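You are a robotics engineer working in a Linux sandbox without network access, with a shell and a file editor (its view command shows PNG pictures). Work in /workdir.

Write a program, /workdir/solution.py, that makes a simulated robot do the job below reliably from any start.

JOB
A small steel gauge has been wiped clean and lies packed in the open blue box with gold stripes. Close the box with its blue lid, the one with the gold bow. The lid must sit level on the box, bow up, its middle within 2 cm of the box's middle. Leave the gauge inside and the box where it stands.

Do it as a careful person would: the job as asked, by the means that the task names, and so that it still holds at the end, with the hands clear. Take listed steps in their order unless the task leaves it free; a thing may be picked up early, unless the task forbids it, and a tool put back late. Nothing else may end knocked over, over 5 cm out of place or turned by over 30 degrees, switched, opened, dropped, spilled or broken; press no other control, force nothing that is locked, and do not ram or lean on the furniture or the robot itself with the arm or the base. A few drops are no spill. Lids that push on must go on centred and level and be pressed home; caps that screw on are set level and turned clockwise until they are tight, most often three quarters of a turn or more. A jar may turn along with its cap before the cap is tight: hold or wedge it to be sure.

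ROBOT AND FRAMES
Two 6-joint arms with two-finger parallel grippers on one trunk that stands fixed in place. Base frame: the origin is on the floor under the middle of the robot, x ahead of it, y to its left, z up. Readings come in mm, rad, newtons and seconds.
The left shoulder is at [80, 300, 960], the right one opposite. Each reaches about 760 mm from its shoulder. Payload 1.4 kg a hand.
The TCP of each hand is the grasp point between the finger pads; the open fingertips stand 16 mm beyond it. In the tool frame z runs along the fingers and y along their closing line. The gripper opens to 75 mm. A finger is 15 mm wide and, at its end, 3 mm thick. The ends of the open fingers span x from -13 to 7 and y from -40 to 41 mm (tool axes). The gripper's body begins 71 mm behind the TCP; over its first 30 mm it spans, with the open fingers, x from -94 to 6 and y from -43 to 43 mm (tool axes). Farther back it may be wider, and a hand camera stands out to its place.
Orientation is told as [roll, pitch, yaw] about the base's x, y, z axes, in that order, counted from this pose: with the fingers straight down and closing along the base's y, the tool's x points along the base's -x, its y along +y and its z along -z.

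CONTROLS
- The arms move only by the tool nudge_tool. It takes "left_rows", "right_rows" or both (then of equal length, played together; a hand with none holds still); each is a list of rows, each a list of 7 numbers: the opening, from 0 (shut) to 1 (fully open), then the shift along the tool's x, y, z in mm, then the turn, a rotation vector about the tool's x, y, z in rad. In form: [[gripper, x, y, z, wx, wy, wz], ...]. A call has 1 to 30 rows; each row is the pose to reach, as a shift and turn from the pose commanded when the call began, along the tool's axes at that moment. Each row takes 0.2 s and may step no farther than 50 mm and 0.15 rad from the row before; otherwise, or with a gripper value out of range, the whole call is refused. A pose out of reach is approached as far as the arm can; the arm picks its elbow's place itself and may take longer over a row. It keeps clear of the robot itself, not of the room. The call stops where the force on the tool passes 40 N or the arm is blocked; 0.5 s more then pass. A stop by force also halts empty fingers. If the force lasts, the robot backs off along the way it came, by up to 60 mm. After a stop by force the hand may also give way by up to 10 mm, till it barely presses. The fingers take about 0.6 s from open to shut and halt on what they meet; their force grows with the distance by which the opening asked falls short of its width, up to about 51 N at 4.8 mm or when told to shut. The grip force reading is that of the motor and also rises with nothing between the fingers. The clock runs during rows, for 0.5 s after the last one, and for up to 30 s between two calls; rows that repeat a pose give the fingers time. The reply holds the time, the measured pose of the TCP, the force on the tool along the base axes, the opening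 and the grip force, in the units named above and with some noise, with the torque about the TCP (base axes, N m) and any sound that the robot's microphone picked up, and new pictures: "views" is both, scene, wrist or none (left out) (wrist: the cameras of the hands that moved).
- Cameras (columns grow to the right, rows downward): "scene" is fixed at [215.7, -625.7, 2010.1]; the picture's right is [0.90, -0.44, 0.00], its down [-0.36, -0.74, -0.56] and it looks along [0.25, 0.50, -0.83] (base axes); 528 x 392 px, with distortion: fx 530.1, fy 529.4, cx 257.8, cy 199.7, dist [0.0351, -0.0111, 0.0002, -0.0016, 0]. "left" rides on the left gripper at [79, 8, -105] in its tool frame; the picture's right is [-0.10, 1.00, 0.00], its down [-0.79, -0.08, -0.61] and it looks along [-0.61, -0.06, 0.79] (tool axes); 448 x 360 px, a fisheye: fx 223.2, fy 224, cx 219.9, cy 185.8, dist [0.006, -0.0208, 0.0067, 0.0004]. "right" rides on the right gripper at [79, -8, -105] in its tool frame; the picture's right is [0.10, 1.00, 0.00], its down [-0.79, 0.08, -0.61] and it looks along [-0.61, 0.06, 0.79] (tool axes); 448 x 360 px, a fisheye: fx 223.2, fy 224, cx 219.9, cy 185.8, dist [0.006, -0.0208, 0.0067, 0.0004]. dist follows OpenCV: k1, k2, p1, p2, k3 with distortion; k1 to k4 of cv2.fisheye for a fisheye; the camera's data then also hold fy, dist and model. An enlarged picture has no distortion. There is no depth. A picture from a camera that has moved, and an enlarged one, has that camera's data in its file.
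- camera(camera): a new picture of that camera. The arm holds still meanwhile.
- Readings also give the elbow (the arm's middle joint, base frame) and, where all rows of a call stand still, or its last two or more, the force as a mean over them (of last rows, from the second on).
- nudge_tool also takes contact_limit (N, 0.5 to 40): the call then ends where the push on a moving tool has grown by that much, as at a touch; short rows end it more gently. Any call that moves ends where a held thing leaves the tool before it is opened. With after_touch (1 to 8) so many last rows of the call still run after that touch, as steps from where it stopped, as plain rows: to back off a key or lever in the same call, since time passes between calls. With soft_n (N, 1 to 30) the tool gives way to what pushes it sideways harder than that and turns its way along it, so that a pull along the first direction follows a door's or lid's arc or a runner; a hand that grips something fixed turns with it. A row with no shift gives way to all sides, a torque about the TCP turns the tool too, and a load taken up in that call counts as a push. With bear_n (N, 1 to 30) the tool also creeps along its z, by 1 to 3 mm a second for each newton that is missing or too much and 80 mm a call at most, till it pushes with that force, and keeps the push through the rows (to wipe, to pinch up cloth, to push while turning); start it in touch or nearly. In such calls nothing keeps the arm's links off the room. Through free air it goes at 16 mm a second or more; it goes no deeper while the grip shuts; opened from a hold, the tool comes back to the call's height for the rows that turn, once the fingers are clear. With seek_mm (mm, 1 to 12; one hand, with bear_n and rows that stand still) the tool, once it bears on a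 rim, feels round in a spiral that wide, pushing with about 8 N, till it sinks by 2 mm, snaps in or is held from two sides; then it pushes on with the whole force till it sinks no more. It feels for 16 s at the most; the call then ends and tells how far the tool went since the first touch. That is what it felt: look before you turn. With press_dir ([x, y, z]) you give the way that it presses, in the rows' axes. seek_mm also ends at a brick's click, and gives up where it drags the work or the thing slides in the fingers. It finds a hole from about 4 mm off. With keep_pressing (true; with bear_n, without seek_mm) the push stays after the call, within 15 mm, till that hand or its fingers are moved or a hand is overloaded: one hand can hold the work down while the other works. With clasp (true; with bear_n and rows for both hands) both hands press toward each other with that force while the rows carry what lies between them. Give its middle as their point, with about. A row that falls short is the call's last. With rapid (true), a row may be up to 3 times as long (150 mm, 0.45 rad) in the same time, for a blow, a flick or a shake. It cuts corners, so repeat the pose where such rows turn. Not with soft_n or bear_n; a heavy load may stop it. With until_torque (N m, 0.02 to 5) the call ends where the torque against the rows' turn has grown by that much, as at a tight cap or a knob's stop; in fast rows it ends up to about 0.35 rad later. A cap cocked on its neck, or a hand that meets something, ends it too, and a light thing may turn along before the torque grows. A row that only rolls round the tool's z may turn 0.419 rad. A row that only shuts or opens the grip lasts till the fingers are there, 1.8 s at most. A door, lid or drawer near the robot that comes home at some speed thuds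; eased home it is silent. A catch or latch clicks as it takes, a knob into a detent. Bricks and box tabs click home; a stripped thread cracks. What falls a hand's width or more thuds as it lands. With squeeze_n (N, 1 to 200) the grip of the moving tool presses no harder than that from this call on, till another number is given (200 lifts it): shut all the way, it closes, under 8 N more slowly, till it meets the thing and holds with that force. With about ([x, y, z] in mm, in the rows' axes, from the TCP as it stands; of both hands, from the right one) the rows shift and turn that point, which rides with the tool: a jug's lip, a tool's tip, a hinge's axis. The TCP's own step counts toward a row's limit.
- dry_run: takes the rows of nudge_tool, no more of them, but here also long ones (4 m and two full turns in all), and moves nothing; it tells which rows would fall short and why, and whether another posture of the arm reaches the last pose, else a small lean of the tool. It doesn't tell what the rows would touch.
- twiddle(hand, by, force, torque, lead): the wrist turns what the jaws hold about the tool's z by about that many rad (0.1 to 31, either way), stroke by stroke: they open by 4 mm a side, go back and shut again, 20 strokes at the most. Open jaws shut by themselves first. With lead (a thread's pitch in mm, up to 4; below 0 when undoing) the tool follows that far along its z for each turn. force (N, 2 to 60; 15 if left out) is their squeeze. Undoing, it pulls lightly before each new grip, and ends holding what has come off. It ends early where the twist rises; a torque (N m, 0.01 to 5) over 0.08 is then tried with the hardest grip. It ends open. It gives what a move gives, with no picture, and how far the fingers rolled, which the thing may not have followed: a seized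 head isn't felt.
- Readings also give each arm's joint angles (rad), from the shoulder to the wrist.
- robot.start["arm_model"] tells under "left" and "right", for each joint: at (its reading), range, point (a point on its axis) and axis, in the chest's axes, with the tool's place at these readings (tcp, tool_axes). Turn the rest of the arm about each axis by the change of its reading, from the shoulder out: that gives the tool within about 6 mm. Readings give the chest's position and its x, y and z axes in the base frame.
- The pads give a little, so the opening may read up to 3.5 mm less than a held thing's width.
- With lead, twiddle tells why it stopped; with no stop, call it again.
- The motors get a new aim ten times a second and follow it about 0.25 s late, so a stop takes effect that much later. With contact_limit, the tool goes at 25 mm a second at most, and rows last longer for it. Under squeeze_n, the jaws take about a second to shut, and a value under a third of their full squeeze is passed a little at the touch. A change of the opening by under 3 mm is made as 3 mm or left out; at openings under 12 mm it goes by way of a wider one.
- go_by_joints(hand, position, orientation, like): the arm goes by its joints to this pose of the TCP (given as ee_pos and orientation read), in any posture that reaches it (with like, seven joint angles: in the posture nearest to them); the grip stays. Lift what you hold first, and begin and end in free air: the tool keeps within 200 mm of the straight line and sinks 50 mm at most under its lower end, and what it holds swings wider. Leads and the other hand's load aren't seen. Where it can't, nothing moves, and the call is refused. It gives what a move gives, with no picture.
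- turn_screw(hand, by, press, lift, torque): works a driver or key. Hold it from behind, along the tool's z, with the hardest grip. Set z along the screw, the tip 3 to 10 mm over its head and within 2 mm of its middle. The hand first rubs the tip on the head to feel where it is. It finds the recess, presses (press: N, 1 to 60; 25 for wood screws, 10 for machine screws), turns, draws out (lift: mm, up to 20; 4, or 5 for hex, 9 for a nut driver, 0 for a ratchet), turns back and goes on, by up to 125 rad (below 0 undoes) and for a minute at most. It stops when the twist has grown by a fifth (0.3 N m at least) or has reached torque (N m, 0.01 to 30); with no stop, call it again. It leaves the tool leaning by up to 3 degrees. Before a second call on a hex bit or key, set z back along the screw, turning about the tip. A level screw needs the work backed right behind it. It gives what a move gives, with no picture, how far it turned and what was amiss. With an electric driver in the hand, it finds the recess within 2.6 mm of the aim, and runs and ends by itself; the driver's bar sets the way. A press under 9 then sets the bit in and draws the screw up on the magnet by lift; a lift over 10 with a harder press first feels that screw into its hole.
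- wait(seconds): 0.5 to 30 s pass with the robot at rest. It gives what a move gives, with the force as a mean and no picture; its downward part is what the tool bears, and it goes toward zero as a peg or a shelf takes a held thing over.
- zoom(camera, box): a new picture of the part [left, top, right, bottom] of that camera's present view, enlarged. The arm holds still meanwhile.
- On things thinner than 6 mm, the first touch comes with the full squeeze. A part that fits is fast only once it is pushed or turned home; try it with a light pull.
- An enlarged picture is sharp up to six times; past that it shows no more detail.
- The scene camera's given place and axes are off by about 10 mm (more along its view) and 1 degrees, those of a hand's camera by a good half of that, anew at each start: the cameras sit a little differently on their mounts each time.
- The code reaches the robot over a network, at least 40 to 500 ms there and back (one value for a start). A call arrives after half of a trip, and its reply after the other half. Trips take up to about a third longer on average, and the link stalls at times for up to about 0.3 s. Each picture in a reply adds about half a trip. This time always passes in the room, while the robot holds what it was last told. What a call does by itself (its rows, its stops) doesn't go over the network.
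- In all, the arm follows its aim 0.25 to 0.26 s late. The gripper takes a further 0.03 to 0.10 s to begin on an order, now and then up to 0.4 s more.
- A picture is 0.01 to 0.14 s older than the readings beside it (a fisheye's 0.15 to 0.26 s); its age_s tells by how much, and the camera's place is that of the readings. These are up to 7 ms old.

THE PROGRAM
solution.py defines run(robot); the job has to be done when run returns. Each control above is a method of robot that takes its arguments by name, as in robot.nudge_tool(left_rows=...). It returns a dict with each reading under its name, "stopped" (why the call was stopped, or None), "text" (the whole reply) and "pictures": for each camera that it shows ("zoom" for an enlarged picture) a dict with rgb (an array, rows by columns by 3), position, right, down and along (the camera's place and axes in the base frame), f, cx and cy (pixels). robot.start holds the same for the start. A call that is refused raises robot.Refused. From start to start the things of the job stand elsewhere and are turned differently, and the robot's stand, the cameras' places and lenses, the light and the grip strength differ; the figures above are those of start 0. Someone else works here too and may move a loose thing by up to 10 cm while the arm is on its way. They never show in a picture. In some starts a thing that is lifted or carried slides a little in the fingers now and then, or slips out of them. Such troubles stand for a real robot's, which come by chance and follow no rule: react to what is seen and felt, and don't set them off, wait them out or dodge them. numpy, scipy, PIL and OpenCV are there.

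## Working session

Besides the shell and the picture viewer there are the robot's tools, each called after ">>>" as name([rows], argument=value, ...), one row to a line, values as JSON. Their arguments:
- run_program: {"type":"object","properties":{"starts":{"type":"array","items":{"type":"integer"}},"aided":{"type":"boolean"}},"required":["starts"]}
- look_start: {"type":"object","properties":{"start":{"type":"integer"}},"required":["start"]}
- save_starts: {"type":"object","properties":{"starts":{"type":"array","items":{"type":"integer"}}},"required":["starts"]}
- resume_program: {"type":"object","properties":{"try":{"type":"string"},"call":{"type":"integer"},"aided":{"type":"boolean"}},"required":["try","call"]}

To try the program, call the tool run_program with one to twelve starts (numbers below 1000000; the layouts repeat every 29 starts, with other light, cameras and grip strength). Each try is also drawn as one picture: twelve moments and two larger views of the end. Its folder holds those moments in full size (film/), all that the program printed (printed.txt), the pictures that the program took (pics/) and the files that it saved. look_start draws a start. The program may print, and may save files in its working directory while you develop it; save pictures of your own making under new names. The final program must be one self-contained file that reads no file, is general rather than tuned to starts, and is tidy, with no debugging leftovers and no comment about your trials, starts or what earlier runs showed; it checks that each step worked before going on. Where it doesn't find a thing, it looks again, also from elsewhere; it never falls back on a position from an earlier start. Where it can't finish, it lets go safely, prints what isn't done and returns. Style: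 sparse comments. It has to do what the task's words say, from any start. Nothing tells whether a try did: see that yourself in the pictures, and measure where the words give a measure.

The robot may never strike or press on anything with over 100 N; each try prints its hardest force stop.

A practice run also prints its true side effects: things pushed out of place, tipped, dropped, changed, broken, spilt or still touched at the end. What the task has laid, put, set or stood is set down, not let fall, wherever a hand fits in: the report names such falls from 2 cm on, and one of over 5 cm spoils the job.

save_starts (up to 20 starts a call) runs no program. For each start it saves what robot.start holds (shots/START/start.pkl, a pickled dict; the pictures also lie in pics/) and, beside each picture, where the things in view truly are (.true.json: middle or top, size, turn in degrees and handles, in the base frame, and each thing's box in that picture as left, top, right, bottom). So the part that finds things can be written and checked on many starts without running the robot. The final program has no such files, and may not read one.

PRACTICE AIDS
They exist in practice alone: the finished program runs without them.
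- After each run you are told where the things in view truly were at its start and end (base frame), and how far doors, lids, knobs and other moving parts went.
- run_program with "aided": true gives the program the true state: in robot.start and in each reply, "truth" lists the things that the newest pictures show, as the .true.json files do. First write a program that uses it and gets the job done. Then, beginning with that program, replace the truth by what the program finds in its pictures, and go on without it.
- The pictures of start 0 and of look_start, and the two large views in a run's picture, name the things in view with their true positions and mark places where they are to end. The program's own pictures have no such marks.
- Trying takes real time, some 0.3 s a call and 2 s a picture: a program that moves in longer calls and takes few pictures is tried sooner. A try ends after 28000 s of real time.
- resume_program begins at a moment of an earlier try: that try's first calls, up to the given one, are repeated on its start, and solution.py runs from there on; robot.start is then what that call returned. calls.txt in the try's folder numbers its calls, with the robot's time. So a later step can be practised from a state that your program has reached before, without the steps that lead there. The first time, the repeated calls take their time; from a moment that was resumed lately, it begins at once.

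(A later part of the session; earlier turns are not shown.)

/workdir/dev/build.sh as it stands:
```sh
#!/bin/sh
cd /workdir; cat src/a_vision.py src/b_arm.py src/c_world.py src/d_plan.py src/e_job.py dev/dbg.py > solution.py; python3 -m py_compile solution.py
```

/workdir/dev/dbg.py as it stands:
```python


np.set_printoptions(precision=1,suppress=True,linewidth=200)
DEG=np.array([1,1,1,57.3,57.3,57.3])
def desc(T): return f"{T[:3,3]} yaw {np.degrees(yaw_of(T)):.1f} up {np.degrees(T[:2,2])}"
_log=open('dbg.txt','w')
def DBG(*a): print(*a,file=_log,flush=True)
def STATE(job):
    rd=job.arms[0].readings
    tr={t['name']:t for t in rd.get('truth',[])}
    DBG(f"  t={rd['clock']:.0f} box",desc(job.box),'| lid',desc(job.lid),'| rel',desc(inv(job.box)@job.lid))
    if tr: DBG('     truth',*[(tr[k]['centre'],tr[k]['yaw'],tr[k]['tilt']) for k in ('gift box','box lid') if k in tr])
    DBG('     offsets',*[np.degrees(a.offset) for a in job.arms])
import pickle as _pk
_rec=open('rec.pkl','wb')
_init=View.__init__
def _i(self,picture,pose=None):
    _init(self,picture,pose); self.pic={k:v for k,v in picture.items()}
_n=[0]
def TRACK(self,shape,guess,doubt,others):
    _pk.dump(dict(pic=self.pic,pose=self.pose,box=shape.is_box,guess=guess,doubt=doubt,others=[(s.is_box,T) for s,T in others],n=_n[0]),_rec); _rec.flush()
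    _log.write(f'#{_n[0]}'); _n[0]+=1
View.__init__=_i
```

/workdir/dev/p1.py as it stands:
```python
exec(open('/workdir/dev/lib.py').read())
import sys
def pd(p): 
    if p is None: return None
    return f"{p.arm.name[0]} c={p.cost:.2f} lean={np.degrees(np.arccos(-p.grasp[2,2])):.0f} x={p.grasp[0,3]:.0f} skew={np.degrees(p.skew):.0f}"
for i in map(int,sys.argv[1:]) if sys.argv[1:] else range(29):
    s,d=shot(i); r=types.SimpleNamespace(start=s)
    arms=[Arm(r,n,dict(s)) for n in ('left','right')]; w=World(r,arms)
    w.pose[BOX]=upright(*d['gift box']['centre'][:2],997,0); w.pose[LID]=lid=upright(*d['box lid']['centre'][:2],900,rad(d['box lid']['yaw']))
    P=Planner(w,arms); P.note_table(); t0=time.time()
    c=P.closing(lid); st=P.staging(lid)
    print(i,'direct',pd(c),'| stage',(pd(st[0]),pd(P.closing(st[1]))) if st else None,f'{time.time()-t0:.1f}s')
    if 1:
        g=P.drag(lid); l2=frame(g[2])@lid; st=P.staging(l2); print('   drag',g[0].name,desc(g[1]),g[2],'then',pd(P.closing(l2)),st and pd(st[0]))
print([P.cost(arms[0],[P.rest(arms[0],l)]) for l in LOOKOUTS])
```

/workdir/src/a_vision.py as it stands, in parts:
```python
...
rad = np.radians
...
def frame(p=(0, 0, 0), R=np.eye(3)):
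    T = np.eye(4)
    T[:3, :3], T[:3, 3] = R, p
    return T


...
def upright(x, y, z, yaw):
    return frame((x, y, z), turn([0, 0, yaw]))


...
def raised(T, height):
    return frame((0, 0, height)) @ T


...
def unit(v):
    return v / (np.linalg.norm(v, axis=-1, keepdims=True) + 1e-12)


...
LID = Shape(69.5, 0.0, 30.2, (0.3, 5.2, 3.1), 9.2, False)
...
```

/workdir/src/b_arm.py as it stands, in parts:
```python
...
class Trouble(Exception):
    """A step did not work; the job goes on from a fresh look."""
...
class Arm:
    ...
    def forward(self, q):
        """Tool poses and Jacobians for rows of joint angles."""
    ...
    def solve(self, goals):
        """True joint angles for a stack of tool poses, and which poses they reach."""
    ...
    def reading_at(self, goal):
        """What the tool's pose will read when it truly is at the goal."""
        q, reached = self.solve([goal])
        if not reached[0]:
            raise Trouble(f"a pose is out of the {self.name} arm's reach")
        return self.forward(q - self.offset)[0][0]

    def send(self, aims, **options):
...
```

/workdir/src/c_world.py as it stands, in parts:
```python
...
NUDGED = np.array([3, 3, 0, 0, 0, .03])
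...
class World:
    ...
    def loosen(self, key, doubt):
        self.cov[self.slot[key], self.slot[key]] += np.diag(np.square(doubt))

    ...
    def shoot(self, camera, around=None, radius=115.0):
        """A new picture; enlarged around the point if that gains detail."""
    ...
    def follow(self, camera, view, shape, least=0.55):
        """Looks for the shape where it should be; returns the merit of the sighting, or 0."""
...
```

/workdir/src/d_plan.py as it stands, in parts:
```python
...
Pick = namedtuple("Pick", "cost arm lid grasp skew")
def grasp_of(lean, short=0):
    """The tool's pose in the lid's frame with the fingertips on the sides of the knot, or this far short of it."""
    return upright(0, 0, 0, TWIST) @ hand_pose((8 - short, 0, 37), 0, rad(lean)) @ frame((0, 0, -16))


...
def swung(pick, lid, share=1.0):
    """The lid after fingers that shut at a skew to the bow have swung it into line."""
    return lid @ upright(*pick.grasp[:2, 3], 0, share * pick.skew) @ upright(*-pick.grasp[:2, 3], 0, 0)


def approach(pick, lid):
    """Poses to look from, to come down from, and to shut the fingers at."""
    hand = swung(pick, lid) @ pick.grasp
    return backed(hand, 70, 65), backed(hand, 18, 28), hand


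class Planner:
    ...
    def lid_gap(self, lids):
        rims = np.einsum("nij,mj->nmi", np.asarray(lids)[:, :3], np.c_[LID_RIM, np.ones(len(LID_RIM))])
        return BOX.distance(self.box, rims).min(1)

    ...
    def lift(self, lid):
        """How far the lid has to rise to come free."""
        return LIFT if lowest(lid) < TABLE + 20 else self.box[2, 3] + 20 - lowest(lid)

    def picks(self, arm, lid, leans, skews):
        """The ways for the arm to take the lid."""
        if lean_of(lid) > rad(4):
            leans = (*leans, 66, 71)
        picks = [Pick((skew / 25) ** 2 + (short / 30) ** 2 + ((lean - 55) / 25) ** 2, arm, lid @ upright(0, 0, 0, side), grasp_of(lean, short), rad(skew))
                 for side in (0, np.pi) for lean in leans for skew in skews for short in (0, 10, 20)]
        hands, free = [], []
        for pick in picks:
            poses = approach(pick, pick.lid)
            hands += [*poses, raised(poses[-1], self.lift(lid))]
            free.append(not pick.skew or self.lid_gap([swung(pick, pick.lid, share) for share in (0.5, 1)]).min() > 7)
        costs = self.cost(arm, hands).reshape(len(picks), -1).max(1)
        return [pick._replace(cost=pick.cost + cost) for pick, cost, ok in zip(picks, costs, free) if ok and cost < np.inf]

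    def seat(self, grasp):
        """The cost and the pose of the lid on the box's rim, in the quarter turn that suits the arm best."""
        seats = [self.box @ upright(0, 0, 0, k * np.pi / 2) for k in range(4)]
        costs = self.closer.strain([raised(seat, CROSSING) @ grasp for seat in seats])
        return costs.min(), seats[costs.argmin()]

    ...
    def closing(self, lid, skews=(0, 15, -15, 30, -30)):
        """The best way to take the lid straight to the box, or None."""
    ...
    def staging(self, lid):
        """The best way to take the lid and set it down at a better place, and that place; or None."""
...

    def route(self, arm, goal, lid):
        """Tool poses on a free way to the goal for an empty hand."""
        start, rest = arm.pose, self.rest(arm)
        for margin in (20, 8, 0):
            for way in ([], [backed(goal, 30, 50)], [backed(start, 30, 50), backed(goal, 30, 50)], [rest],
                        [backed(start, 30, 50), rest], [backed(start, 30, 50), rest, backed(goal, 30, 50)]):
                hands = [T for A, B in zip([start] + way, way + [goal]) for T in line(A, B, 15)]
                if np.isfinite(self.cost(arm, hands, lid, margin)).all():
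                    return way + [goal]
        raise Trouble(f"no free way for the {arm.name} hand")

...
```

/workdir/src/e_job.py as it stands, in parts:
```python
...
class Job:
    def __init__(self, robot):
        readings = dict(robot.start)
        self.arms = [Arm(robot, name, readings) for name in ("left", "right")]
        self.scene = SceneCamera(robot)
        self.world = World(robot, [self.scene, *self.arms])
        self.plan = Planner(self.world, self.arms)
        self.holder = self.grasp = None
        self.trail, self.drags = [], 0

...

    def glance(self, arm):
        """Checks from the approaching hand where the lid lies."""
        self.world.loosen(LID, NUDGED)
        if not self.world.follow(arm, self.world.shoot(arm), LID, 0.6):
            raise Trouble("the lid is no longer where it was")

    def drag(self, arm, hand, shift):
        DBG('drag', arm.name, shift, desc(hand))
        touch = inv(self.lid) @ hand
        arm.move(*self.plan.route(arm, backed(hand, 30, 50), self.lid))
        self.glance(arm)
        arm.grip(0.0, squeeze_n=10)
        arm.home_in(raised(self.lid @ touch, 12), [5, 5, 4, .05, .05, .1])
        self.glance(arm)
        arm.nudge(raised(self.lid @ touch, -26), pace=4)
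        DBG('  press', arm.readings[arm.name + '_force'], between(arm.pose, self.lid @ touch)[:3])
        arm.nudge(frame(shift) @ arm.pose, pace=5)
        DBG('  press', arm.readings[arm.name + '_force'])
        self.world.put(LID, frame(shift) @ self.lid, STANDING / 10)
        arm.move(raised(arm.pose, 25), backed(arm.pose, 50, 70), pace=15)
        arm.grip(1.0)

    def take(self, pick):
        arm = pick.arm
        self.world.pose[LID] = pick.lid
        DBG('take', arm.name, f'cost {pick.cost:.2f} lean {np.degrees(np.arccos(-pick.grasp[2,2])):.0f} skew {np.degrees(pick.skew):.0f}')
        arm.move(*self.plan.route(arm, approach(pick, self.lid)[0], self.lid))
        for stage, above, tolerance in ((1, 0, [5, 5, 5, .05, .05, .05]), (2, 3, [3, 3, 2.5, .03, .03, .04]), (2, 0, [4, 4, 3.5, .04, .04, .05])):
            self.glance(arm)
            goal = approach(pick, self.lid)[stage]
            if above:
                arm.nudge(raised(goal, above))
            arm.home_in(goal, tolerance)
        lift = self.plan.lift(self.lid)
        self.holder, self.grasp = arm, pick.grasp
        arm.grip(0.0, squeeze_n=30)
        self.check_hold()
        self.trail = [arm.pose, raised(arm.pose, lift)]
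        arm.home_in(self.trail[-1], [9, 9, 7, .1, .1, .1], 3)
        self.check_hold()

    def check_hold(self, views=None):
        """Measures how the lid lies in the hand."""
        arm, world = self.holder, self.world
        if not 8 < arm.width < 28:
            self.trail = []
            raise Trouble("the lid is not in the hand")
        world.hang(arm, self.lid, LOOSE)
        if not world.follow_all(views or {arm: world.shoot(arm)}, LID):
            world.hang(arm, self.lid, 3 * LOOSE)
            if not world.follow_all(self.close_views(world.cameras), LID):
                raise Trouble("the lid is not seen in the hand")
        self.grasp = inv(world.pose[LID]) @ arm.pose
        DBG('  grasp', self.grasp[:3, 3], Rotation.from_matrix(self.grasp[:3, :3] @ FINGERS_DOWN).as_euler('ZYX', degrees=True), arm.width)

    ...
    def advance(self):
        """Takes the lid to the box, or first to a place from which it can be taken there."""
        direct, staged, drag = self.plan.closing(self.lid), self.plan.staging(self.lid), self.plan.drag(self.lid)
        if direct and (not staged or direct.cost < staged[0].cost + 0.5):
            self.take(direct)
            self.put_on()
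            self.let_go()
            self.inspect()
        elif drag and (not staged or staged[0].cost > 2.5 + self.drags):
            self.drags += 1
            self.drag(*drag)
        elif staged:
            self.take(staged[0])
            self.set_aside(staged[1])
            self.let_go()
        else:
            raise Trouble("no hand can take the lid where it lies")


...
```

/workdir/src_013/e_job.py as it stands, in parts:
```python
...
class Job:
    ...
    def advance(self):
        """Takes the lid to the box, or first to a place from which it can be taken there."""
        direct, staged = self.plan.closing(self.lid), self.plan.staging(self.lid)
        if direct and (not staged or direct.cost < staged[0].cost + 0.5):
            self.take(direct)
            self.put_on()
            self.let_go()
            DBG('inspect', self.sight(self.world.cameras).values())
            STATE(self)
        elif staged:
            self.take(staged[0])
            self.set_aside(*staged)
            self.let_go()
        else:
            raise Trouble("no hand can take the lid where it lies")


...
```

```bash
cd /workdir; python3 - <<'E'
import re
def sub(path, old, new, cnt=1):
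    s=open(path).read(); assert old in s, (path, old); open(path,'w').write(s.replace(old,new,cnt))
def cut(path, a, b):
    s=open(path).read(); i=s.index(a); j=s.index(b,i); open(path,'w').write(s[:i]+s[j:])
A,B,C,D,E='src/a_vision.py','src/b_arm.py','src/c_world.py','src/d_plan.py','src/e_job.py'
cut(D,'    def drag(self','    def route(self')
cut(E,'    def drag(self','    def take(self')
cut(E,'    def glance(self','    def take(self')
cut(E,'        elif drag and','        elif staged:')
sub(E,'direct, staged, drag = self.plan.closing(self.lid), self.plan.staging(self.lid), self.plan.drag(self.lid)','direct, staged = self.plan.closing(self.lid), self.plan.staging(self.lid)')
sub(E,'self.trail, self.drags = [], 0','self.trail = []')
sub(E,'''            self.glance(arm)
''','''            self.world.loosen(LID, NUDGED)
            if not self.world.follow(arm, self.world.shoot(arm), LID, 0.6):
                raise Trouble("the lid is no longer where it was")
''')
sub(B,'''        """What the tool's pose will read when it truly is at the goal."""
        q, reached = self.solve([goal])
        if not reached[0]:
            raise Trouble(f"a pose is out of the {self.name} arm's reach")
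        return self.forward(q - self.offset)[0][0]
''','''        """What the tool's pose will read when it truly is at the goal, or just short of it at full stretch."""
        q, reached = self.solve([frame(short * unit(self.base - goal[:3, 3])) @ goal for short in (0, 5, 10, 20)])
        if not reached.any():
            raise Trouble(f"a pose is out of the {self.name} arm's reach")
        return self.forward(q - self.offset)[0][reached.argmax()]
''')
s=open(D).read(); i=s.index('        picks = [Pick('); j=s.index('    def seat(')
s=s[:i]+'''        picks, hands = [], []
        for side, lean, skew, short in product((0, np.pi), leans, skews, (0, 10, 20, 30)):
            pick = Pick(0, arm, lid @ upright(0, 0, 0, side), grasp_of(lean, short), rad(skew))
            gap = self.lid_gap([swung(pick, pick.lid, share) for share in (0.5, 1)]).min() if skew else np.inf
            if gap > -8:
                cost = (skew / 25) ** 2 + (short / 30) ** 2 + ((lean - 55) / 25) ** 2 + (max(12 - gap, 0) / 6) ** 2
                poses = approach(pick, pick.lid)
                picks.append(pick._replace(cost=cost))
                hands += [*poses, raised(poses[-1], self.lift(lid))]
        strains = self.cost(arm, hands).reshape(len(picks), -1).max(1)
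        return [pick._replace(cost=pick.cost + strain) for pick, strain in zip(picks, strains) if strain < np.inf]

'''+s[j:]
open(D,'w').write(s)
s=open('dev/p1.py').read(); i=s.index('    if 1:'); j=s.index('print([P.cost'); open('dev/p1.py','w').write(s[:i]+s[j:])
E
dev/build.sh; python3 dev/p1.py 24 0 13 10
```

```text
24 direct None | stage ('r c=4.38 lean=61 x=-26 skew=-45', 'l c=0.44 lean=61 x=-6 skew=0') 2.3s
0 direct l c=0.98 lean=61 x=-16 skew=15 | stage ('l c=0.91 lean=61 x=-16 skew=15', 'l c=0.34 lean=61 x=-16 skew=0') 2.8s
13 direct None | stage ('r c=0.16 lean=54 x=-5 skew=0', 'l c=0.55 lean=61 x=-16 skew=0') 2.3s
10 direct None | stage ('r c=0.10 lean=54 x=-5 skew=0', 'l c=0.41 lean=61 x=-16 skew=0') 2.4s
[array([0.]), array([0.1]), array([0.])]
```

>>> run_program(starts=[41,43,45,46,48,50,51,52,54,56], aided=true)

```text
start 41: the program ran to its end; ended at 123 s after 82 calls; force stops 0; side effects: none; picture: runs/017_start41/film.png
truly, at the start (base frame, mm): box lid middle [528.0, -163.0, 926.0], turned 171.0 degrees; gift box middle [549.0, 100.0, 948.0], turned 90.0 degrees; lobe gauge middle [538.0, 100.0, 907.0], turned 90.0 degrees; resin pendant middle [659.0, -190.0, 902.0], turned 90.0 degrees; round-nose pliers middle [673.0, 260.0, 905.0], turned -175.0 degrees; round-nose pliers moving handle middle [695.0, 235.0, 905.0], turned to 5.0 degrees (shut 0.0, open 30.0); flat-nose pliers middle [677.0, 178.0, 905.0], turned 170.0 degrees; flat-nose pliers moving handle middle [687.0, 150.0, 905.0], turned to 5.0 degrees (shut 0.0, open 30.0); resin pendant middle [734.0, -190.0, 902.0], turned 90.0 degrees; resin bear keyring middle [782.0, -310.0, 915.0], turned 83.0 degrees; dice keyring middle [776.0, -372.0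, 909.0], turned 83.0 degrees; composing table cord cupboard door middle [474.0, -275.0, 485.0], turned to 0.0 degrees (shut 0.0, open 105.0); composing table bead cupboard door middle [474.0, 275.0, 485.0], turned to 0.0 degrees (shut 0.0, open 105.0); swivel clasp middle [779.0, -434.0, 903.0], turned 84.0 degrees; resin pendant middle [809.0, -190.0, 902.0], turned 90.0 degrees; flower charm middle [779.0, -496.0, 904.0], turned 89.0 degrees
truly, at the end (base frame, mm): box lid middle [549.0, 102.0, 997.0], turned -180.0 degrees; gift box middle [549.0, 101.0, 948.0], turned 90.0 degrees; resin pendant middle [659.0, -190.0, 902.0], turned 90.0 degrees; round-nose pliers middle [673.0, 260.0, 905.0], turned -175.0 degrees; round-nose pliers moving handle middle [695.0, 235.0, 905.0], turned to 5.0 degrees (shut 0.0, open 30.0); flat-nose pliers middle [677.0, 178.0, 905.0], turned 170.0 degrees; flat-nose pliers moving handle middle [687.0, 150.0, 905.0], turned to 5.0 degrees (shut 0.0, open 30.0); resin pendant middle [734.0, -190.0, 902.0], turned 90.0 degrees
truly, parts that move: round-nose pliers moving handle turns from 0 (shut) to 30 (open) degrees: 5 at the start, 5 to 5 on the way, 5 at the end; flat-nose pliers moving handle turns from 0 (shut) to 30 (open) degrees: 5 at the start, 5 to 5 on the way, 5 at the end; composing table cord cupboard door turns from 0 (shut) to 105 (open) degrees: 0 at the start, 0 to 0 on the way, 0 at the end; composing table bead cupboard door turns from 0 (shut) to 105 (open) degrees: 0 at the start, 0 to 0 on the way, 0 at the end
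The box is closed.

start 43: the program ran to its end; ended at 139 s after 90 calls; force stops 0; side effects: none; picture: runs/017_start43/film.png
truly, at the start (base frame, mm): box lid middle [576.0, -24.0, 926.0], turned 58.0 degrees; gift box middle [598.0, 200.0, 948.0], turned 90.0 degrees; flat-nose pliers moving handle middle [736.0, 250.0, 905.0], turned to 5.0 degrees (shut 0.0, open 30.0); flat-nose pliers middle [726.0, 278.0, 905.0], turned 170.0 degrees; round-nose pliers moving handle middle [744.0, 335.0, 905.0], turned to 5.0 degrees (shut 0.0, open 30.0); round-nose pliers middle [722.0, 360.0, 905.0], turned -175.0 degrees; resin pendant middle [708.0, -90.0, 902.0], turned 90.0 degrees; composing table bead cupboard door middle [524.0, 375.0, 485.0], turned to 0.0 degrees (shut 0.0, open 105.0); composing table cord cupboard door middle [524.0, -175.0, 485.0], turned to 0.0 degrees (shut 0.0, open 105.0); resin pendant middle [783.0, -90.0, 902.0], turned 90.0 degrees; swivel clasp middle [829.0, -334.0, 903.0], turned 84.0 degrees; bead mat middle [798.0, 100.0, 902.0], turned 90.0 degrees
truly, at the end (base frame, mm): box lid middle [597.0, 200.0, 997.0], turned 0.0 degrees; gift box middle [598.0, 200.0, 948.0], turned 90.0 degrees; flat-nose pliers moving handle middle [736.0, 250.0, 905.0], turned to 5.0 degrees (shut 0.0, open 30.0); flat-nose pliers middle [726.0, 278.0, 905.0], turned 170.0 degrees; round-nose pliers moving handle middle [744.0, 335.0, 905.0], turned to 5.0 degrees (shut 0.0, open 30.0); resin pendant middle [708.0, -90.0, 902.0], turned 90.0 degrees; round-nose pliers middle [722.0, 360.0, 905.0], turned -175.0 degrees
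truly, parts that move: flat-nose pliers moving handle turns from 0 (shut) to 30 (open) degrees: 5 at the start, 5 to 5 on the way, 5 at the end; round-nose pliers moving handle turns from 0 (shut) to 30 (open) degrees: 5 at the start, 5 to 5 on the way, 5 at the end; composing table bead cupboard door turns from 0 (shut) to 105 (open) degrees: 0 at the start, 0 to 0 on the way, 0 at the end; composing table cord cupboard door turns from 0 (shut) to 105 (open) degrees: 0 at the start, 0 to 0 on the way, 0 at the end; bead scale tare key slides from 0 (shut) to 3 (open) mm: -0 at the start, -0 to -0 on the way, -0 at the end
The box is closed.

start 45: the program ran to its end; ended at 133 s after 89 calls; force stops 0; side effects: none; picture: runs/017_start45/film.png
truly, at the start (base frame, mm): box lid middle [568.0, -37.0, 926.0], turned 42.0 degrees; gift box middle [577.0, 200.0, 948.0], turned 90.0 degrees; lobe gauge middle [566.0, 200.0, 907.0], turned 90.0 degrees; flat-nose pliers moving handle middle [715.0, 250.0, 905.0], turned to 5.0 degrees (shut 0.0, open 30.0); flat-nose pliers middle [705.0, 278.0, 905.0], turned 170.0 degrees; round-nose pliers moving handle middle [723.0, 335.0, 905.0], turned to 5.0 degrees (shut 0.0, open 30.0); round-nose pliers middle [701.0, 360.0, 905.0], turned -175.0 degrees; resin pendant middle [687.0, -90.0, 902.0], turned 90.0 degrees; swivel clasp middle [779.0, -334.0, 903.0], turned 84.0 degrees; dice keyring middle [776.0, -272.0, 909.0], turned 83.0 degrees; flower charm middle [779.0, -396.0, 904.0], turned 89.0 degrees; resin bear keyring middle [782.0, -210.0, 915.0], turned 83.0 degrees; composing table bead cupboard door middle [474.0, 375.0, 485.0], turned to 0.0 degrees (shut 0.0, open 105.0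); resin pendant middle [762.0, -90.0, 902.0], turned 90.0 degrees; composing table cord cupboard door middle [474.0, -175.0, 485.0], turned to 0.0 degrees (shut 0.0, open 105.0); star charm middle [779.0, -458.0, 904.0], turned 99.0 degrees
truly, at the end (base frame, mm): box lid middle [576.0, 200.0, 997.0], turned 0.0 degrees; gift box middle [576.0, 200.0, 948.0], turned 90.0 degrees; flat-nose pliers moving handle middle [715.0, 250.0, 905.0], turned to 5.0 degrees (shut 0.0, open 30.0); resin pendant middle [687.0, -90.0, 902.0], turned 90.0 degrees; flat-nose pliers middle [705.0, 278.0, 905.0], turned 170.0 degrees; round-nose pliers moving handle middle [723.0, 335.0, 905.0], turned to 5.0 degrees (shut 0.0, open 30.0); round-nose pliers middle [701.0, 360.0, 905.0], turned -175.0 degrees
truly, parts that move: flat-nose pliers moving handle turns from 0 (shut) to 30 (open) degrees: 5 at the start, 5 to 5 on the way, 5 at the end; round-nose pliers moving handle turns from 0 (shut) to 30 (open) degrees: 5 at the start, 5 to 5 on the way, 5 at the end; composing table bead cupboard door turns from 0 (shut) to 105 (open) degrees: 0 at the start, 0 to 0 on the way, 0 at the end; composing table cord cupboard door turns from 0 (shut) to 105 (open) degrees: 0 at the start, 0 to 0 on the way, 0 at the end; bead scale tare key slides from 0 (shut) to 3 (open) mm: -0 at the start, -0 to -0 on the way, -0 at the end
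The box is closed.

start 46: the program ran to its end; ended at 133 s after 81 calls; force stops 0; side effects: none; picture: runs/017_start46/film.png
truly, at the start (base frame, mm): box lid middle [549.0, -194.0, 926.0], turned -165.0 degrees; gift box middle [613.0, 150.0, 948.0], turned 90.0 degrees; lobe gauge middle [602.0, 150.0, 907.0], turned 90.0 degrees; round-nose pliers middle [737.0, 310.0, 905.0], turned -175.0 degrees; resin pendant middle [723.0, -140.0, 902.0], turned 90.0 degrees; round-nose pliers moving handle middle [759.0, 285.0, 905.0], turned to 5.0 degrees (shut 0.0, open 30.0); flat-nose pliers middle [741.0, 228.0, 905.0], turned 170.0 degrees; flat-nose pliers moving handle middle [751.0, 200.0, 905.0], turned to 5.0 degrees (shut 0.0, open 30.0); dice keyring middle [776.0, -322.0, 909.0], turned 83.0 degrees; swivel clasp middle [779.0, -384.0, 903.0], turned 84.0 degrees; resin bear keyring middle [782.0, -260.0, 915.0], turned 83.0 degrees; composing table bead cupboard door middle [474.0, 325.0, 485.0], turned to 0.0 degrees (shut 0.0, open 105.0); composing table cord cupboard door middle [474.0, -225.0, 485.0], turned to 0.0 degrees (shut 0.0, open 105.0); flower charm middle [779.0, -446.0, 904.0], turned 89.0 degrees; star charm middle [779.0, -508.0, 904.0], turned 99.0 degrees
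truly, at the end (base frame, mm): box lid middle [614.0, 151.0, 997.0], turned -179.0 degrees; gift box middle [613.0, 150.0, 948.0], turned 90.0 degrees; resin pendant middle [723.0, -140.0, 902.0], turned 90.0 degrees; flat-nose pliers moving handle middle [751.0, 200.0, 905.0], turned to 5.0 degrees (shut 0.0, open 30.0); flat-nose pliers middle [741.0, 228.0, 905.0], turned 170.0 degrees; round-nose pliers moving handle middle [759.0, 285.0, 905.0], turned to 5.0 degrees (shut 0.0, open 30.0); round-nose pliers middle [737.0, 310.0, 905.0], turned -175.0 degrees
truly, parts that move: round-nose pliers moving handle turns from 0 (shut) to 30 (open) degrees: 5 at the start, 5 to 5 on the way, 5 at the end; flat-nose pliers moving handle turns from 0 (shut) to 30 (open) degrees: 5 at the start, 5 to 5 on the way, 5 at the end; composing table bead cupboard door turns from 0 (shut) to 105 (open) degrees: 0 at the start, 0 to 0 on the way, 0 at the end; composing table cord cupboard door turns from 0 (shut) to 105 (open) degrees: 0 at the start, 0 to 0 on the way, 0 at the end
The box is closed.

start 48: the program ran to its end; ended at 139 s after 80 calls; force stops 0; side effects: none; picture: runs/017_start48/film.png
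truly, at the start (base frame, mm): box lid middle [509.0, -163.0, 926.0], turned -169.0 degrees; gift box middle [562.0, 150.0, 948.0], turned 90.0 degrees; lobe gauge middle [551.0, 150.0, 907.0], turned 90.0 degrees; round-nose pliers middle [686.0, 310.0, 905.0], turned -175.0 degrees; round-nose pliers moving handle middle [708.0, 285.0, 905.0], turned to 5.0 degrees (shut 0.0, open 30.0); flat-nose pliers middle [690.0, 228.0, 905.0], turned 170.0 degrees; flat-nose pliers moving handle middle [700.0, 200.0, 905.0], turned to 5.0 degrees (shut 0.0, open 30.0); resin pendant middle [672.0, -140.0, 902.0], turned 90.0 degrees; composing table bead cupboard door middle [474.0, 325.0, 485.0], turned to 0.0 degrees (shut 0.0, open 105.0); composing table cord cupboard door middle [474.0, -225.0, 485.0], turned to 0.0 degrees (shut 0.0, open 105.0); bead mat middle [762.0, 50.0, 902.0], turned 90.0 degrees
truly, at the end (base frame, mm): box lid middle [562.0, 150.0, 997.0], turned 180.0 degrees; gift box middle [562.0, 150.0, 948.0], turned 90.0 degrees; resin pendant middle [672.0, -140.0, 902.0], turned 90.0 degrees; flat-nose pliers moving handle middle [700.0, 200.0, 905.0], turned to 5.0 degrees (shut 0.0, open 30.0); flat-nose pliers middle [690.0, 228.0, 905.0], turned 170.0 degrees; round-nose pliers moving handle middle [708.0, 285.0, 905.0], turned to 5.0 degrees (shut 0.0, open 30.0); round-nose pliers middle [686.0, 310.0, 905.0], turned -175.0 degrees; resin pendant middle [747.0, -140.0, 902.0], turned 90.0 degrees
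truly, parts that move: round-nose pliers moving handle turns from 0 (shut) to 30 (open) degrees: 5 at the start, 5 to 5 on the way, 5 at the end; flat-nose pliers moving handle turns from 0 (shut) to 30 (open) degrees: 5 at the start, 5 to 5 on the way, 5 at the end; composing table bead cupboard door turns from 0 (shut) to 105 (open) degrees: 0 at the start, 0 to 0 on the way, 0 at the end; composing table cord cupboard door turns from 0 (shut) to 105 (open) degrees: 0 at the start, 0 to 0 on the way, 0 at the end
The box is closed.

start 50: the program ran to its end; ended at 148 s after 85 calls; force stops 0; side effects: none; picture: runs/017_start50/film.png
truly, at the start (base frame, mm): box lid middle [585.0, -202.0, 926.0], turned -24.0 degrees; gift box middle [586.0, 150.0, 948.0], turned 90.0 degrees; lobe gauge middle [575.0, 150.0, 907.0], turned 90.0 degrees; round-nose pliers middle [710.0, 310.0, 905.0], turned -175.0 degrees; round-nose pliers moving handle middle [732.0, 285.0, 905.0], turned to 5.0 degrees (shut 0.0, open 30.0); resin pendant middle [696.0, -140.0, 902.0], turned 90.0 degrees; flat-nose pliers middle [714.0, 228.0, 905.0], turned 170.0 degrees; flat-nose pliers moving handle middle [724.0, 200.0, 905.0], turned to 5.0 degrees (shut 0.0, open 30.0); dice keyring middle [776.0, -322.0, 909.0], turned 83.0 degrees; resin bear keyring middle [782.0, -260.0, 915.0], turned 83.0 degrees; resin pendant middle [771.0, -140.0, 902.0], turned 90.0 degrees; composing table bead cupboard door middle [474.0, 325.0, 485.0], turned to 0.0 degrees (shut 0.0, open 105.0); composing table cord cupboard door middle [474.0, -225.0, 485.0], turned to 0.0 degrees (shut 0.0, open 105.0); flower charm middle [779.0, -446.0, 904.0], turned 89.0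 degrees; star charm middle [779.0, -508.0, 904.0], turned 99.0 degrees
truly, at the end (base frame, mm): box lid middle [585.0, 150.0, 997.0], turned 0.0 degrees; gift box middle [586.0, 150.0, 948.0], turned 90.0 degrees; resin pendant middle [696.0, -140.0, 902.0], turned 90.0 degrees; flat-nose pliers moving handle middle [724.0, 200.0, 905.0], turned to 5.0 degrees (shut 0.0, open 30.0); round-nose pliers moving handle middle [732.0, 285.0, 905.0], turned to 5.0 degrees (shut 0.0, open 30.0); flat-nose pliers middle [714.0, 228.0, 905.0], turned 170.0 degrees; round-nose pliers middle [710.0, 310.0, 905.0], turned -175.0 degrees
truly, parts that move: round-nose pliers moving handle turns from 0 (shut) to 30 (open) degrees: 5 at the start, 5 to 5 on the way, 5 at the end; flat-nose pliers moving handle turns from 0 (shut) to 30 (open) degrees: 5 at the start, 5 to 5 on the way, 5 at the end; composing table bead cupboard door turns from 0 (shut) to 105 (open) degrees: 0 at the start, 0 to 0 on the way, 0 at the end; composing table cord cupboard door turns from 0 (shut) to 105 (open) degrees: 0 at the start, 0 to 0 on the way, 0 at the end
The box is closed.

start 51: the program ran to its end; ended at 109 s after 57 calls; force stops 0; side effects: none; picture: runs/017_start51/film.png
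truly, at the start (base frame, mm): box lid middle [578.0, -154.0, 926.0], turned -55.0 degrees; gift box middle [595.0, 200.0, 948.0], turned 90.0 degrees; flat-nose pliers moving handle middle [733.0, 250.0, 905.0], turned to 5.0 degrees (shut 0.0, open 30.0); flat-nose pliers middle [723.0, 278.0, 905.0], turned 170.0 degrees; round-nose pliers moving handle middle [741.0, 335.0, 905.0], turned to 5.0 degrees (shut 0.0, open 30.0); round-nose pliers middle [719.0, 360.0, 905.0], turned -175.0 degrees; resin pendant middle [705.0, -90.0, 902.0], turned 90.0 degrees; composing table bead cupboard door middle [524.0, 375.0, 485.0], turned to 0.0 degrees (shut 0.0, open 105.0); resin pendant middle [780.0, -90.0, 902.0], turned 90.0 degrees; composing table cord cupboard door middle [524.0, -175.0, 485.0], turned to 0.0 degrees (shut 0.0, open 105.0); bead mat middle [795.0, 100.0, 902.0], turned 90.0 degrees; swivel clasp middle [829.0, -334.0, 903.0], turned 84.0 degrees
truly, at the end (base frame, mm): box lid middle [595.0, 201.0, 997.0], turned 0.0 degrees; gift box middle [595.0, 200.0, 948.0], turned 90.0 degrees; flat-nose pliers moving handle middle [733.0, 250.0, 905.0], turned to 5.0 degrees (shut 0.0, open 30.0); flat-nose pliers middle [723.0, 278.0, 905.0], turned 170.0 degrees; round-nose pliers moving handle middle [741.0, 335.0, 905.0], turned to 5.0 degrees (shut 0.0, open 30.0); resin pendant middle [705.0, -90.0, 902.0], turned 90.0 degrees; round-nose pliers middle [719.0, 360.0, 905.0], turned -175.0 degrees
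truly, parts that move: flat-nose pliers moving handle turns from 0 (shut) to 30 (open) degrees: 5 at the start, 5 to 5 on the way, 5 at the end; round-nose pliers moving handle turns from 0 (shut) to 30 (open) degrees: 5 at the start, 5 to 5 on the way, 5 at the end; composing table bead cupboard door turns from 0 (shut) to 105 (open) degrees: 0 at the start, 0 to 0 on the way, 0 at the end; composing table cord cupboard door turns from 0 (shut) to 105 (open) degrees: 0 at the start, 0 to 0 on the way, 0 at the end
The box is closed.

start 52: the program ran to its end; ended at 191 s after 99 calls; force stops 0; side effects: none; picture: runs/017_start52/film.png
truly, at the start (base frame, mm): box lid middle [612.0, -66.0, 926.0], turned 6.0 degrees; gift box middle [541.0, 100.0, 948.0], turned 90.0 degrees; lobe gauge middle [530.0, 100.0, 907.0], turned 90.0 degrees; resin pendant middle [651.0, -190.0, 902.0], turned 90.0 degrees; round-nose pliers middle [665.0, 260.0, 905.0], turned -175.0 degrees; round-nose pliers moving handle middle [687.0, 235.0, 905.0], turned to 5.0 degrees (shut 0.0, open 30.0); flat-nose pliers middle [669.0, 178.0, 905.0], turned 170.0 degrees; flat-nose pliers moving handle middle [679.0, 150.0, 905.0], turned to 5.0 degrees (shut 0.0, open 30.0); resin pendant middle [726.0, -190.0, 902.0], turned 90.0 degrees; composing table cord cupboard door middle [474.0, -275.0, 485.0], turned to 0.0 degrees (shut 0.0, open 105.0); composing table bead cupboard door middle [474.0, 275.0, 485.0], turned to 0.0 degrees (shut 0.0, open 105.0); flower charm middle [779.0, -496.0, 904.0], turned 89.0 degrees
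truly, at the end (base frame, mm): box lid middle [538.0, 102.0, 997.0], turned 0.0 degrees; gift box middle [538.0, 102.0, 948.0], turned 90.0 degrees; resin pendant middle [651.0, -190.0, 902.0], turned 90.0 degrees; round-nose pliers middle [665.0, 260.0, 905.0], turned -175.0 degrees; round-nose pliers moving handle middle [687.0, 235.0, 905.0], turned to 5.0 degrees (shut 0.0, open 30.0); flat-nose pliers middle [669.0, 178.0, 905.0], turned 170.0 degrees; flat-nose pliers moving handle middle [679.0, 150.0, 905.0], turned to 5.0 degrees (shut 0.0, open 30.0); resin pendant middle [726.0, -190.0, 902.0], turned 90.0 degrees
truly, parts that move: round-nose pliers moving handle turns from 0 (shut) to 30 (open) degrees: 5 at the start, 5 to 5 on the way, 5 at the end; flat-nose pliers moving handle turns from 0 (shut) to 30 (open) degrees: 5 at the start, 5 to 5 on the way, 5 at the end; composing table cord cupboard door turns from 0 (shut) to 105 (open) degrees: 0 at the start, 0 to 0 on the way, 0 at the end; composing table bead cupboard door turns from 0 (shut) to 105 (open) degrees: 0 at the start, 0 to 0 on the way, 0 at the end
The box is closed.

start 54: the program ran to its end; ended at 98 s after 55 calls; force stops 0; side effects: none; picture: runs/017_start54/film.png
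truly, at the start (base frame, mm): box lid middle [595.0, -75.0, 926.0], turned 148.0 degrees; gift box middle [616.0, 150.0, 948.0], turned 90.0 degrees; lobe gauge middle [605.0, 150.0, 907.0], turned 90.0 degrees; round-nose pliers middle [740.0, 310.0, 905.0], turned -175.0 degrees; round-nose pliers moving handle middle [762.0, 285.0, 905.0], turned to 5.0 degrees (shut 0.0, open 30.0); resin pendant middle [726.0, -140.0, 902.0], turned 90.0 degrees; flat-nose pliers middle [744.0, 228.0, 905.0], turned 170.0 degrees; flat-nose pliers moving handle middle [754.0, 200.0, 905.0], turned to 5.0 degrees (shut 0.0, open 30.0); dice keyring middle [776.0, -322.0, 909.0], turned 83.0 degrees; resin bear keyring middle [782.0, -260.0, 915.0], turned 83.0 degrees; swivel clasp middle [779.0, -384.0, 903.0], turned 84.0 degrees; composing table bead cupboard door middle [474.0, 325.0, 485.0], turned to 0.0 degrees (shut 0.0, open 105.0); composing table cord cupboard door middle [474.0, -225.0, 485.0], turned to 0.0 degrees (shut 0.0, open 105.0); flower charm middle [779.0, -446.0, 904.0], turned 89.0 degrees; resin pendant middle [801.0, -140.0, 902.0], turned 90.0 degrees; star charm middle [779.0, -508.0, 904.0], turned 99.0 degrees
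truly, at the end (base frame, mm): box lid middle [616.0, 151.0, 997.0], turned -180.0 degrees; gift box middle [616.0, 151.0, 948.0], turned 90.0 degrees; resin pendant middle [726.0, -140.0, 902.0], turned 90.0 degrees; flat-nose pliers moving handle middle [754.0, 200.0, 905.0], turned to 5.0 degrees (shut 0.0, open 30.0); flat-nose pliers middle [744.0, 228.0, 905.0], turned 170.0 degrees; round-nose pliers moving handle middle [762.0, 285.0, 905.0], turned to 5.0 degrees (shut 0.0, open 30.0); round-nose pliers middle [740.0, 310.0, 905.0], turned -175.0 degrees
truly, parts that move: round-nose pliers moving handle turns from 0 (shut) to 30 (open) degrees: 5 at the start, 5 to 5 on the way, 5 at the end; flat-nose pliers moving handle turns from 0 (shut) to 30 (open) degrees: 5 at the start, 5 to 5 on the way, 5 at the end; composing table bead cupboard door turns from 0 (shut) to 105 (open) degrees: 0 at the start, 0 to 0 on the way, 0 at the end; composing table cord cupboard door turns from 0 (shut) to 105 (open) degrees: 0 at the start, 0 to 0 on the way, 0 at the end; bead scale tare key slides from 0 (shut) to 3 (open) mm: -0 at the start, -0 to -0 on the way, -0 at the end
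The box is closed.

start 56: the program ran to its end; ended at 96 s after 64 calls; force stops 0; side effects: none; picture: runs/017_start56/film.png
truly, at the start (base frame, mm): box lid middle [536.0, -147.0, 926.0], turned -88.0 degrees; gift box middle [550.0, 150.0, 948.0], turned 90.0 degrees; lobe gauge middle [539.0, 150.0, 907.0], turned 90.0 degrees; round-nose pliers middle [674.0, 310.0, 905.0], turned -175.0 degrees; round-nose pliers moving handle middle [696.0, 285.0, 905.0], turned to 5.0 degrees (shut 0.0, open 30.0); flat-nose pliers middle [678.0, 228.0, 905.0], turned 170.0 degrees; resin pendant middle [660.0, -140.0, 902.0], turned 90.0 degrees; flat-nose pliers moving handle middle [688.0, 200.0, 905.0], turned to 5.0 degrees (shut 0.0, open 30.0); resin pendant middle [735.0, -140.0, 902.0], turned 90.0 degrees; dice keyring middle [776.0, -322.0, 909.0], turned 83.0 degrees; swivel clasp middle [779.0, -384.0, 903.0], turned 84.0 degrees; resin bear keyring middle [782.0, -260.0, 915.0], turned 83.0 degrees; composing table bead cupboard door middle [474.0, 325.0, 485.0], turned to 0.0 degrees (shut 0.0, open 105.0); composing table cord cupboard door middle [474.0, -225.0, 485.0], turned to 0.0 degrees (shut 0.0, open 105.0); flower charm middle [779.0, -446.0, 904.0], turned 89.0 degrees; bead mat middle [750.0, 50.0, 902.0], turned 90.0 degrees
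truly, at the end (base frame, mm): box lid middle [547.0, 151.0, 997.0], turned 0.0 degrees; gift box middle [547.0, 151.0, 948.0], turned 90.0 degrees; resin pendant middle [660.0, -140.0, 902.0], turned 90.0 degrees; flat-nose pliers moving handle middle [688.0, 200.0, 905.0], turned to 5.0 degrees (shut 0.0, open 30.0); round-nose pliers moving handle middle [696.0, 285.0, 905.0], turned to 5.0 degrees (shut 0.0, open 30.0); flat-nose pliers middle [678.0, 228.0, 905.0], turned 170.0 degrees; round-nose pliers middle [674.0, 310.0, 905.0], turned -175.0 degrees; resin pendant middle [735.0, -140.0, 902.0], turned 90.0 degrees
truly, parts that move: round-nose pliers moving handle turns from 0 (shut) to 30 (open) degrees: 5 at the start, 5 to 5 on the way, 5 at the end; flat-nose pliers moving handle turns from 0 (shut) to 30 (open) degrees: 5 at the start, 5 to 5 on the way, 5 at the end; composing table bead cupboard door turns from 0 (shut) to 105 (open) degrees: 0 at the start, 0 to 0 on the way, 0 at the end; composing table cord cupboard door turns from 0 (shut) to 105 (open) degrees: 0 at the start, 0 to 0 on the way, 0 at the end; bead scale tare key slides from 0 (shut) to 3 (open) mm: -0 at the start, -0 to -0 on the way, -0 at the end
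The box is closed.
```

```bash
cd /workdir; ls; ls runs; wc -l src/*.py dev/dbg.py; cat dev/build.sh; cat dev/s.sh
```

```text
__pycache__
dbg.txt
dev
pics
rec.pkl
runs
shots
solution.py
src
src_013
start0
003_start14
003_start3
004_start21
005_start21
006_start21
007_start34
008_start34
009_start21
010_start0
011_start3
011_start6
012_start13
012_start24
012_start9
013_start13
013_start20
013_start24
013_start7
014_start13
014_start24
015_start13
015_start24
015_start26
015_start7
016_start18
016_start24
016_start9
017_start41
017_start43
017_start45
017_start46
017_start48
017_start50
017_start51
017_start52
017_start54
017_start56
  346 src/a_vision.py
  185 src/b_arm.py
  152 src/c_world.py
  180 src/d_plan.py
  241 src/e_job.py
   23 dev/dbg.py
 1127 total
#!/bin/sh
cd /workdir; cat src/a_vision.py src/b_arm.py src/c_world.py src/d_plan.py src/e_job.py dev/dbg.py > solution.py; python3 -m py_compile solution.py
#!/bin/sh
# compact view of a run's log: s.sh RUN [width]
python3 - "$@" <<'P'
import sys,re
w=int(sys.argv[2]) if len(sys.argv)>2 else 170
out=[];acc=''
for l in open(f'/workdir/runs/{sys.argv[1]}/dbg.txt'):
    l=l.rstrip()
    m=re.match(r'(#\d+)? +see (\w)\w+ (\w)\w+ [\d.]+ ([\d.-]+)',l)
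    if m: acc+=f' {m[2]}{m[3]}{m[4][1:]}'; continue
    m=re.match(r'(#\d+)? +miss (\w)\w+ (\w)',l)
    if m: acc+=f' {m[2]}{m[3]}-{m[1]}'; continue
    if 'offsets' in l or 'calibrate True' in l: continue
    m=re.match(r' +t=(\d+) box (\[.*?\]) yaw (\S+) .*\| rel (.*)',l)
    if m: out.append(f' t={m[1]} box {m[2]} rel {m[4]}'); continue
    m=re.match(r' +truth \(\[(.*?)\], (.*?), (.*?)\) \(\[(.*?)\], (.*?), (.*?)\)',l)
    if m:
        b=[float(x) for x in m[1].split(',')]; d=[float(x) for x in m[4].split(',')]
        out[-1]+=f' || box {b[0]:.0f},{b[1]:.0f} y{float(m[2]):.0f} rel {d[0]-b[0]:.0f},{d[1]-b[1]:.0f},{d[2]-1023:.0f} y{float(m[5]):.0f} t{m[6]}'; continue
    if 'truth' in l: continue
    if 'grasp' in l: l+=acc; acc=''
    elif acc and not l.startswith('  align'): out.append('   '+acc); acc=''
    out.append(l)
print('\n'.join(re.sub(r'(?<=\S) +',' ',x).replace('[ ','[')[:w] for x in out))
P
```

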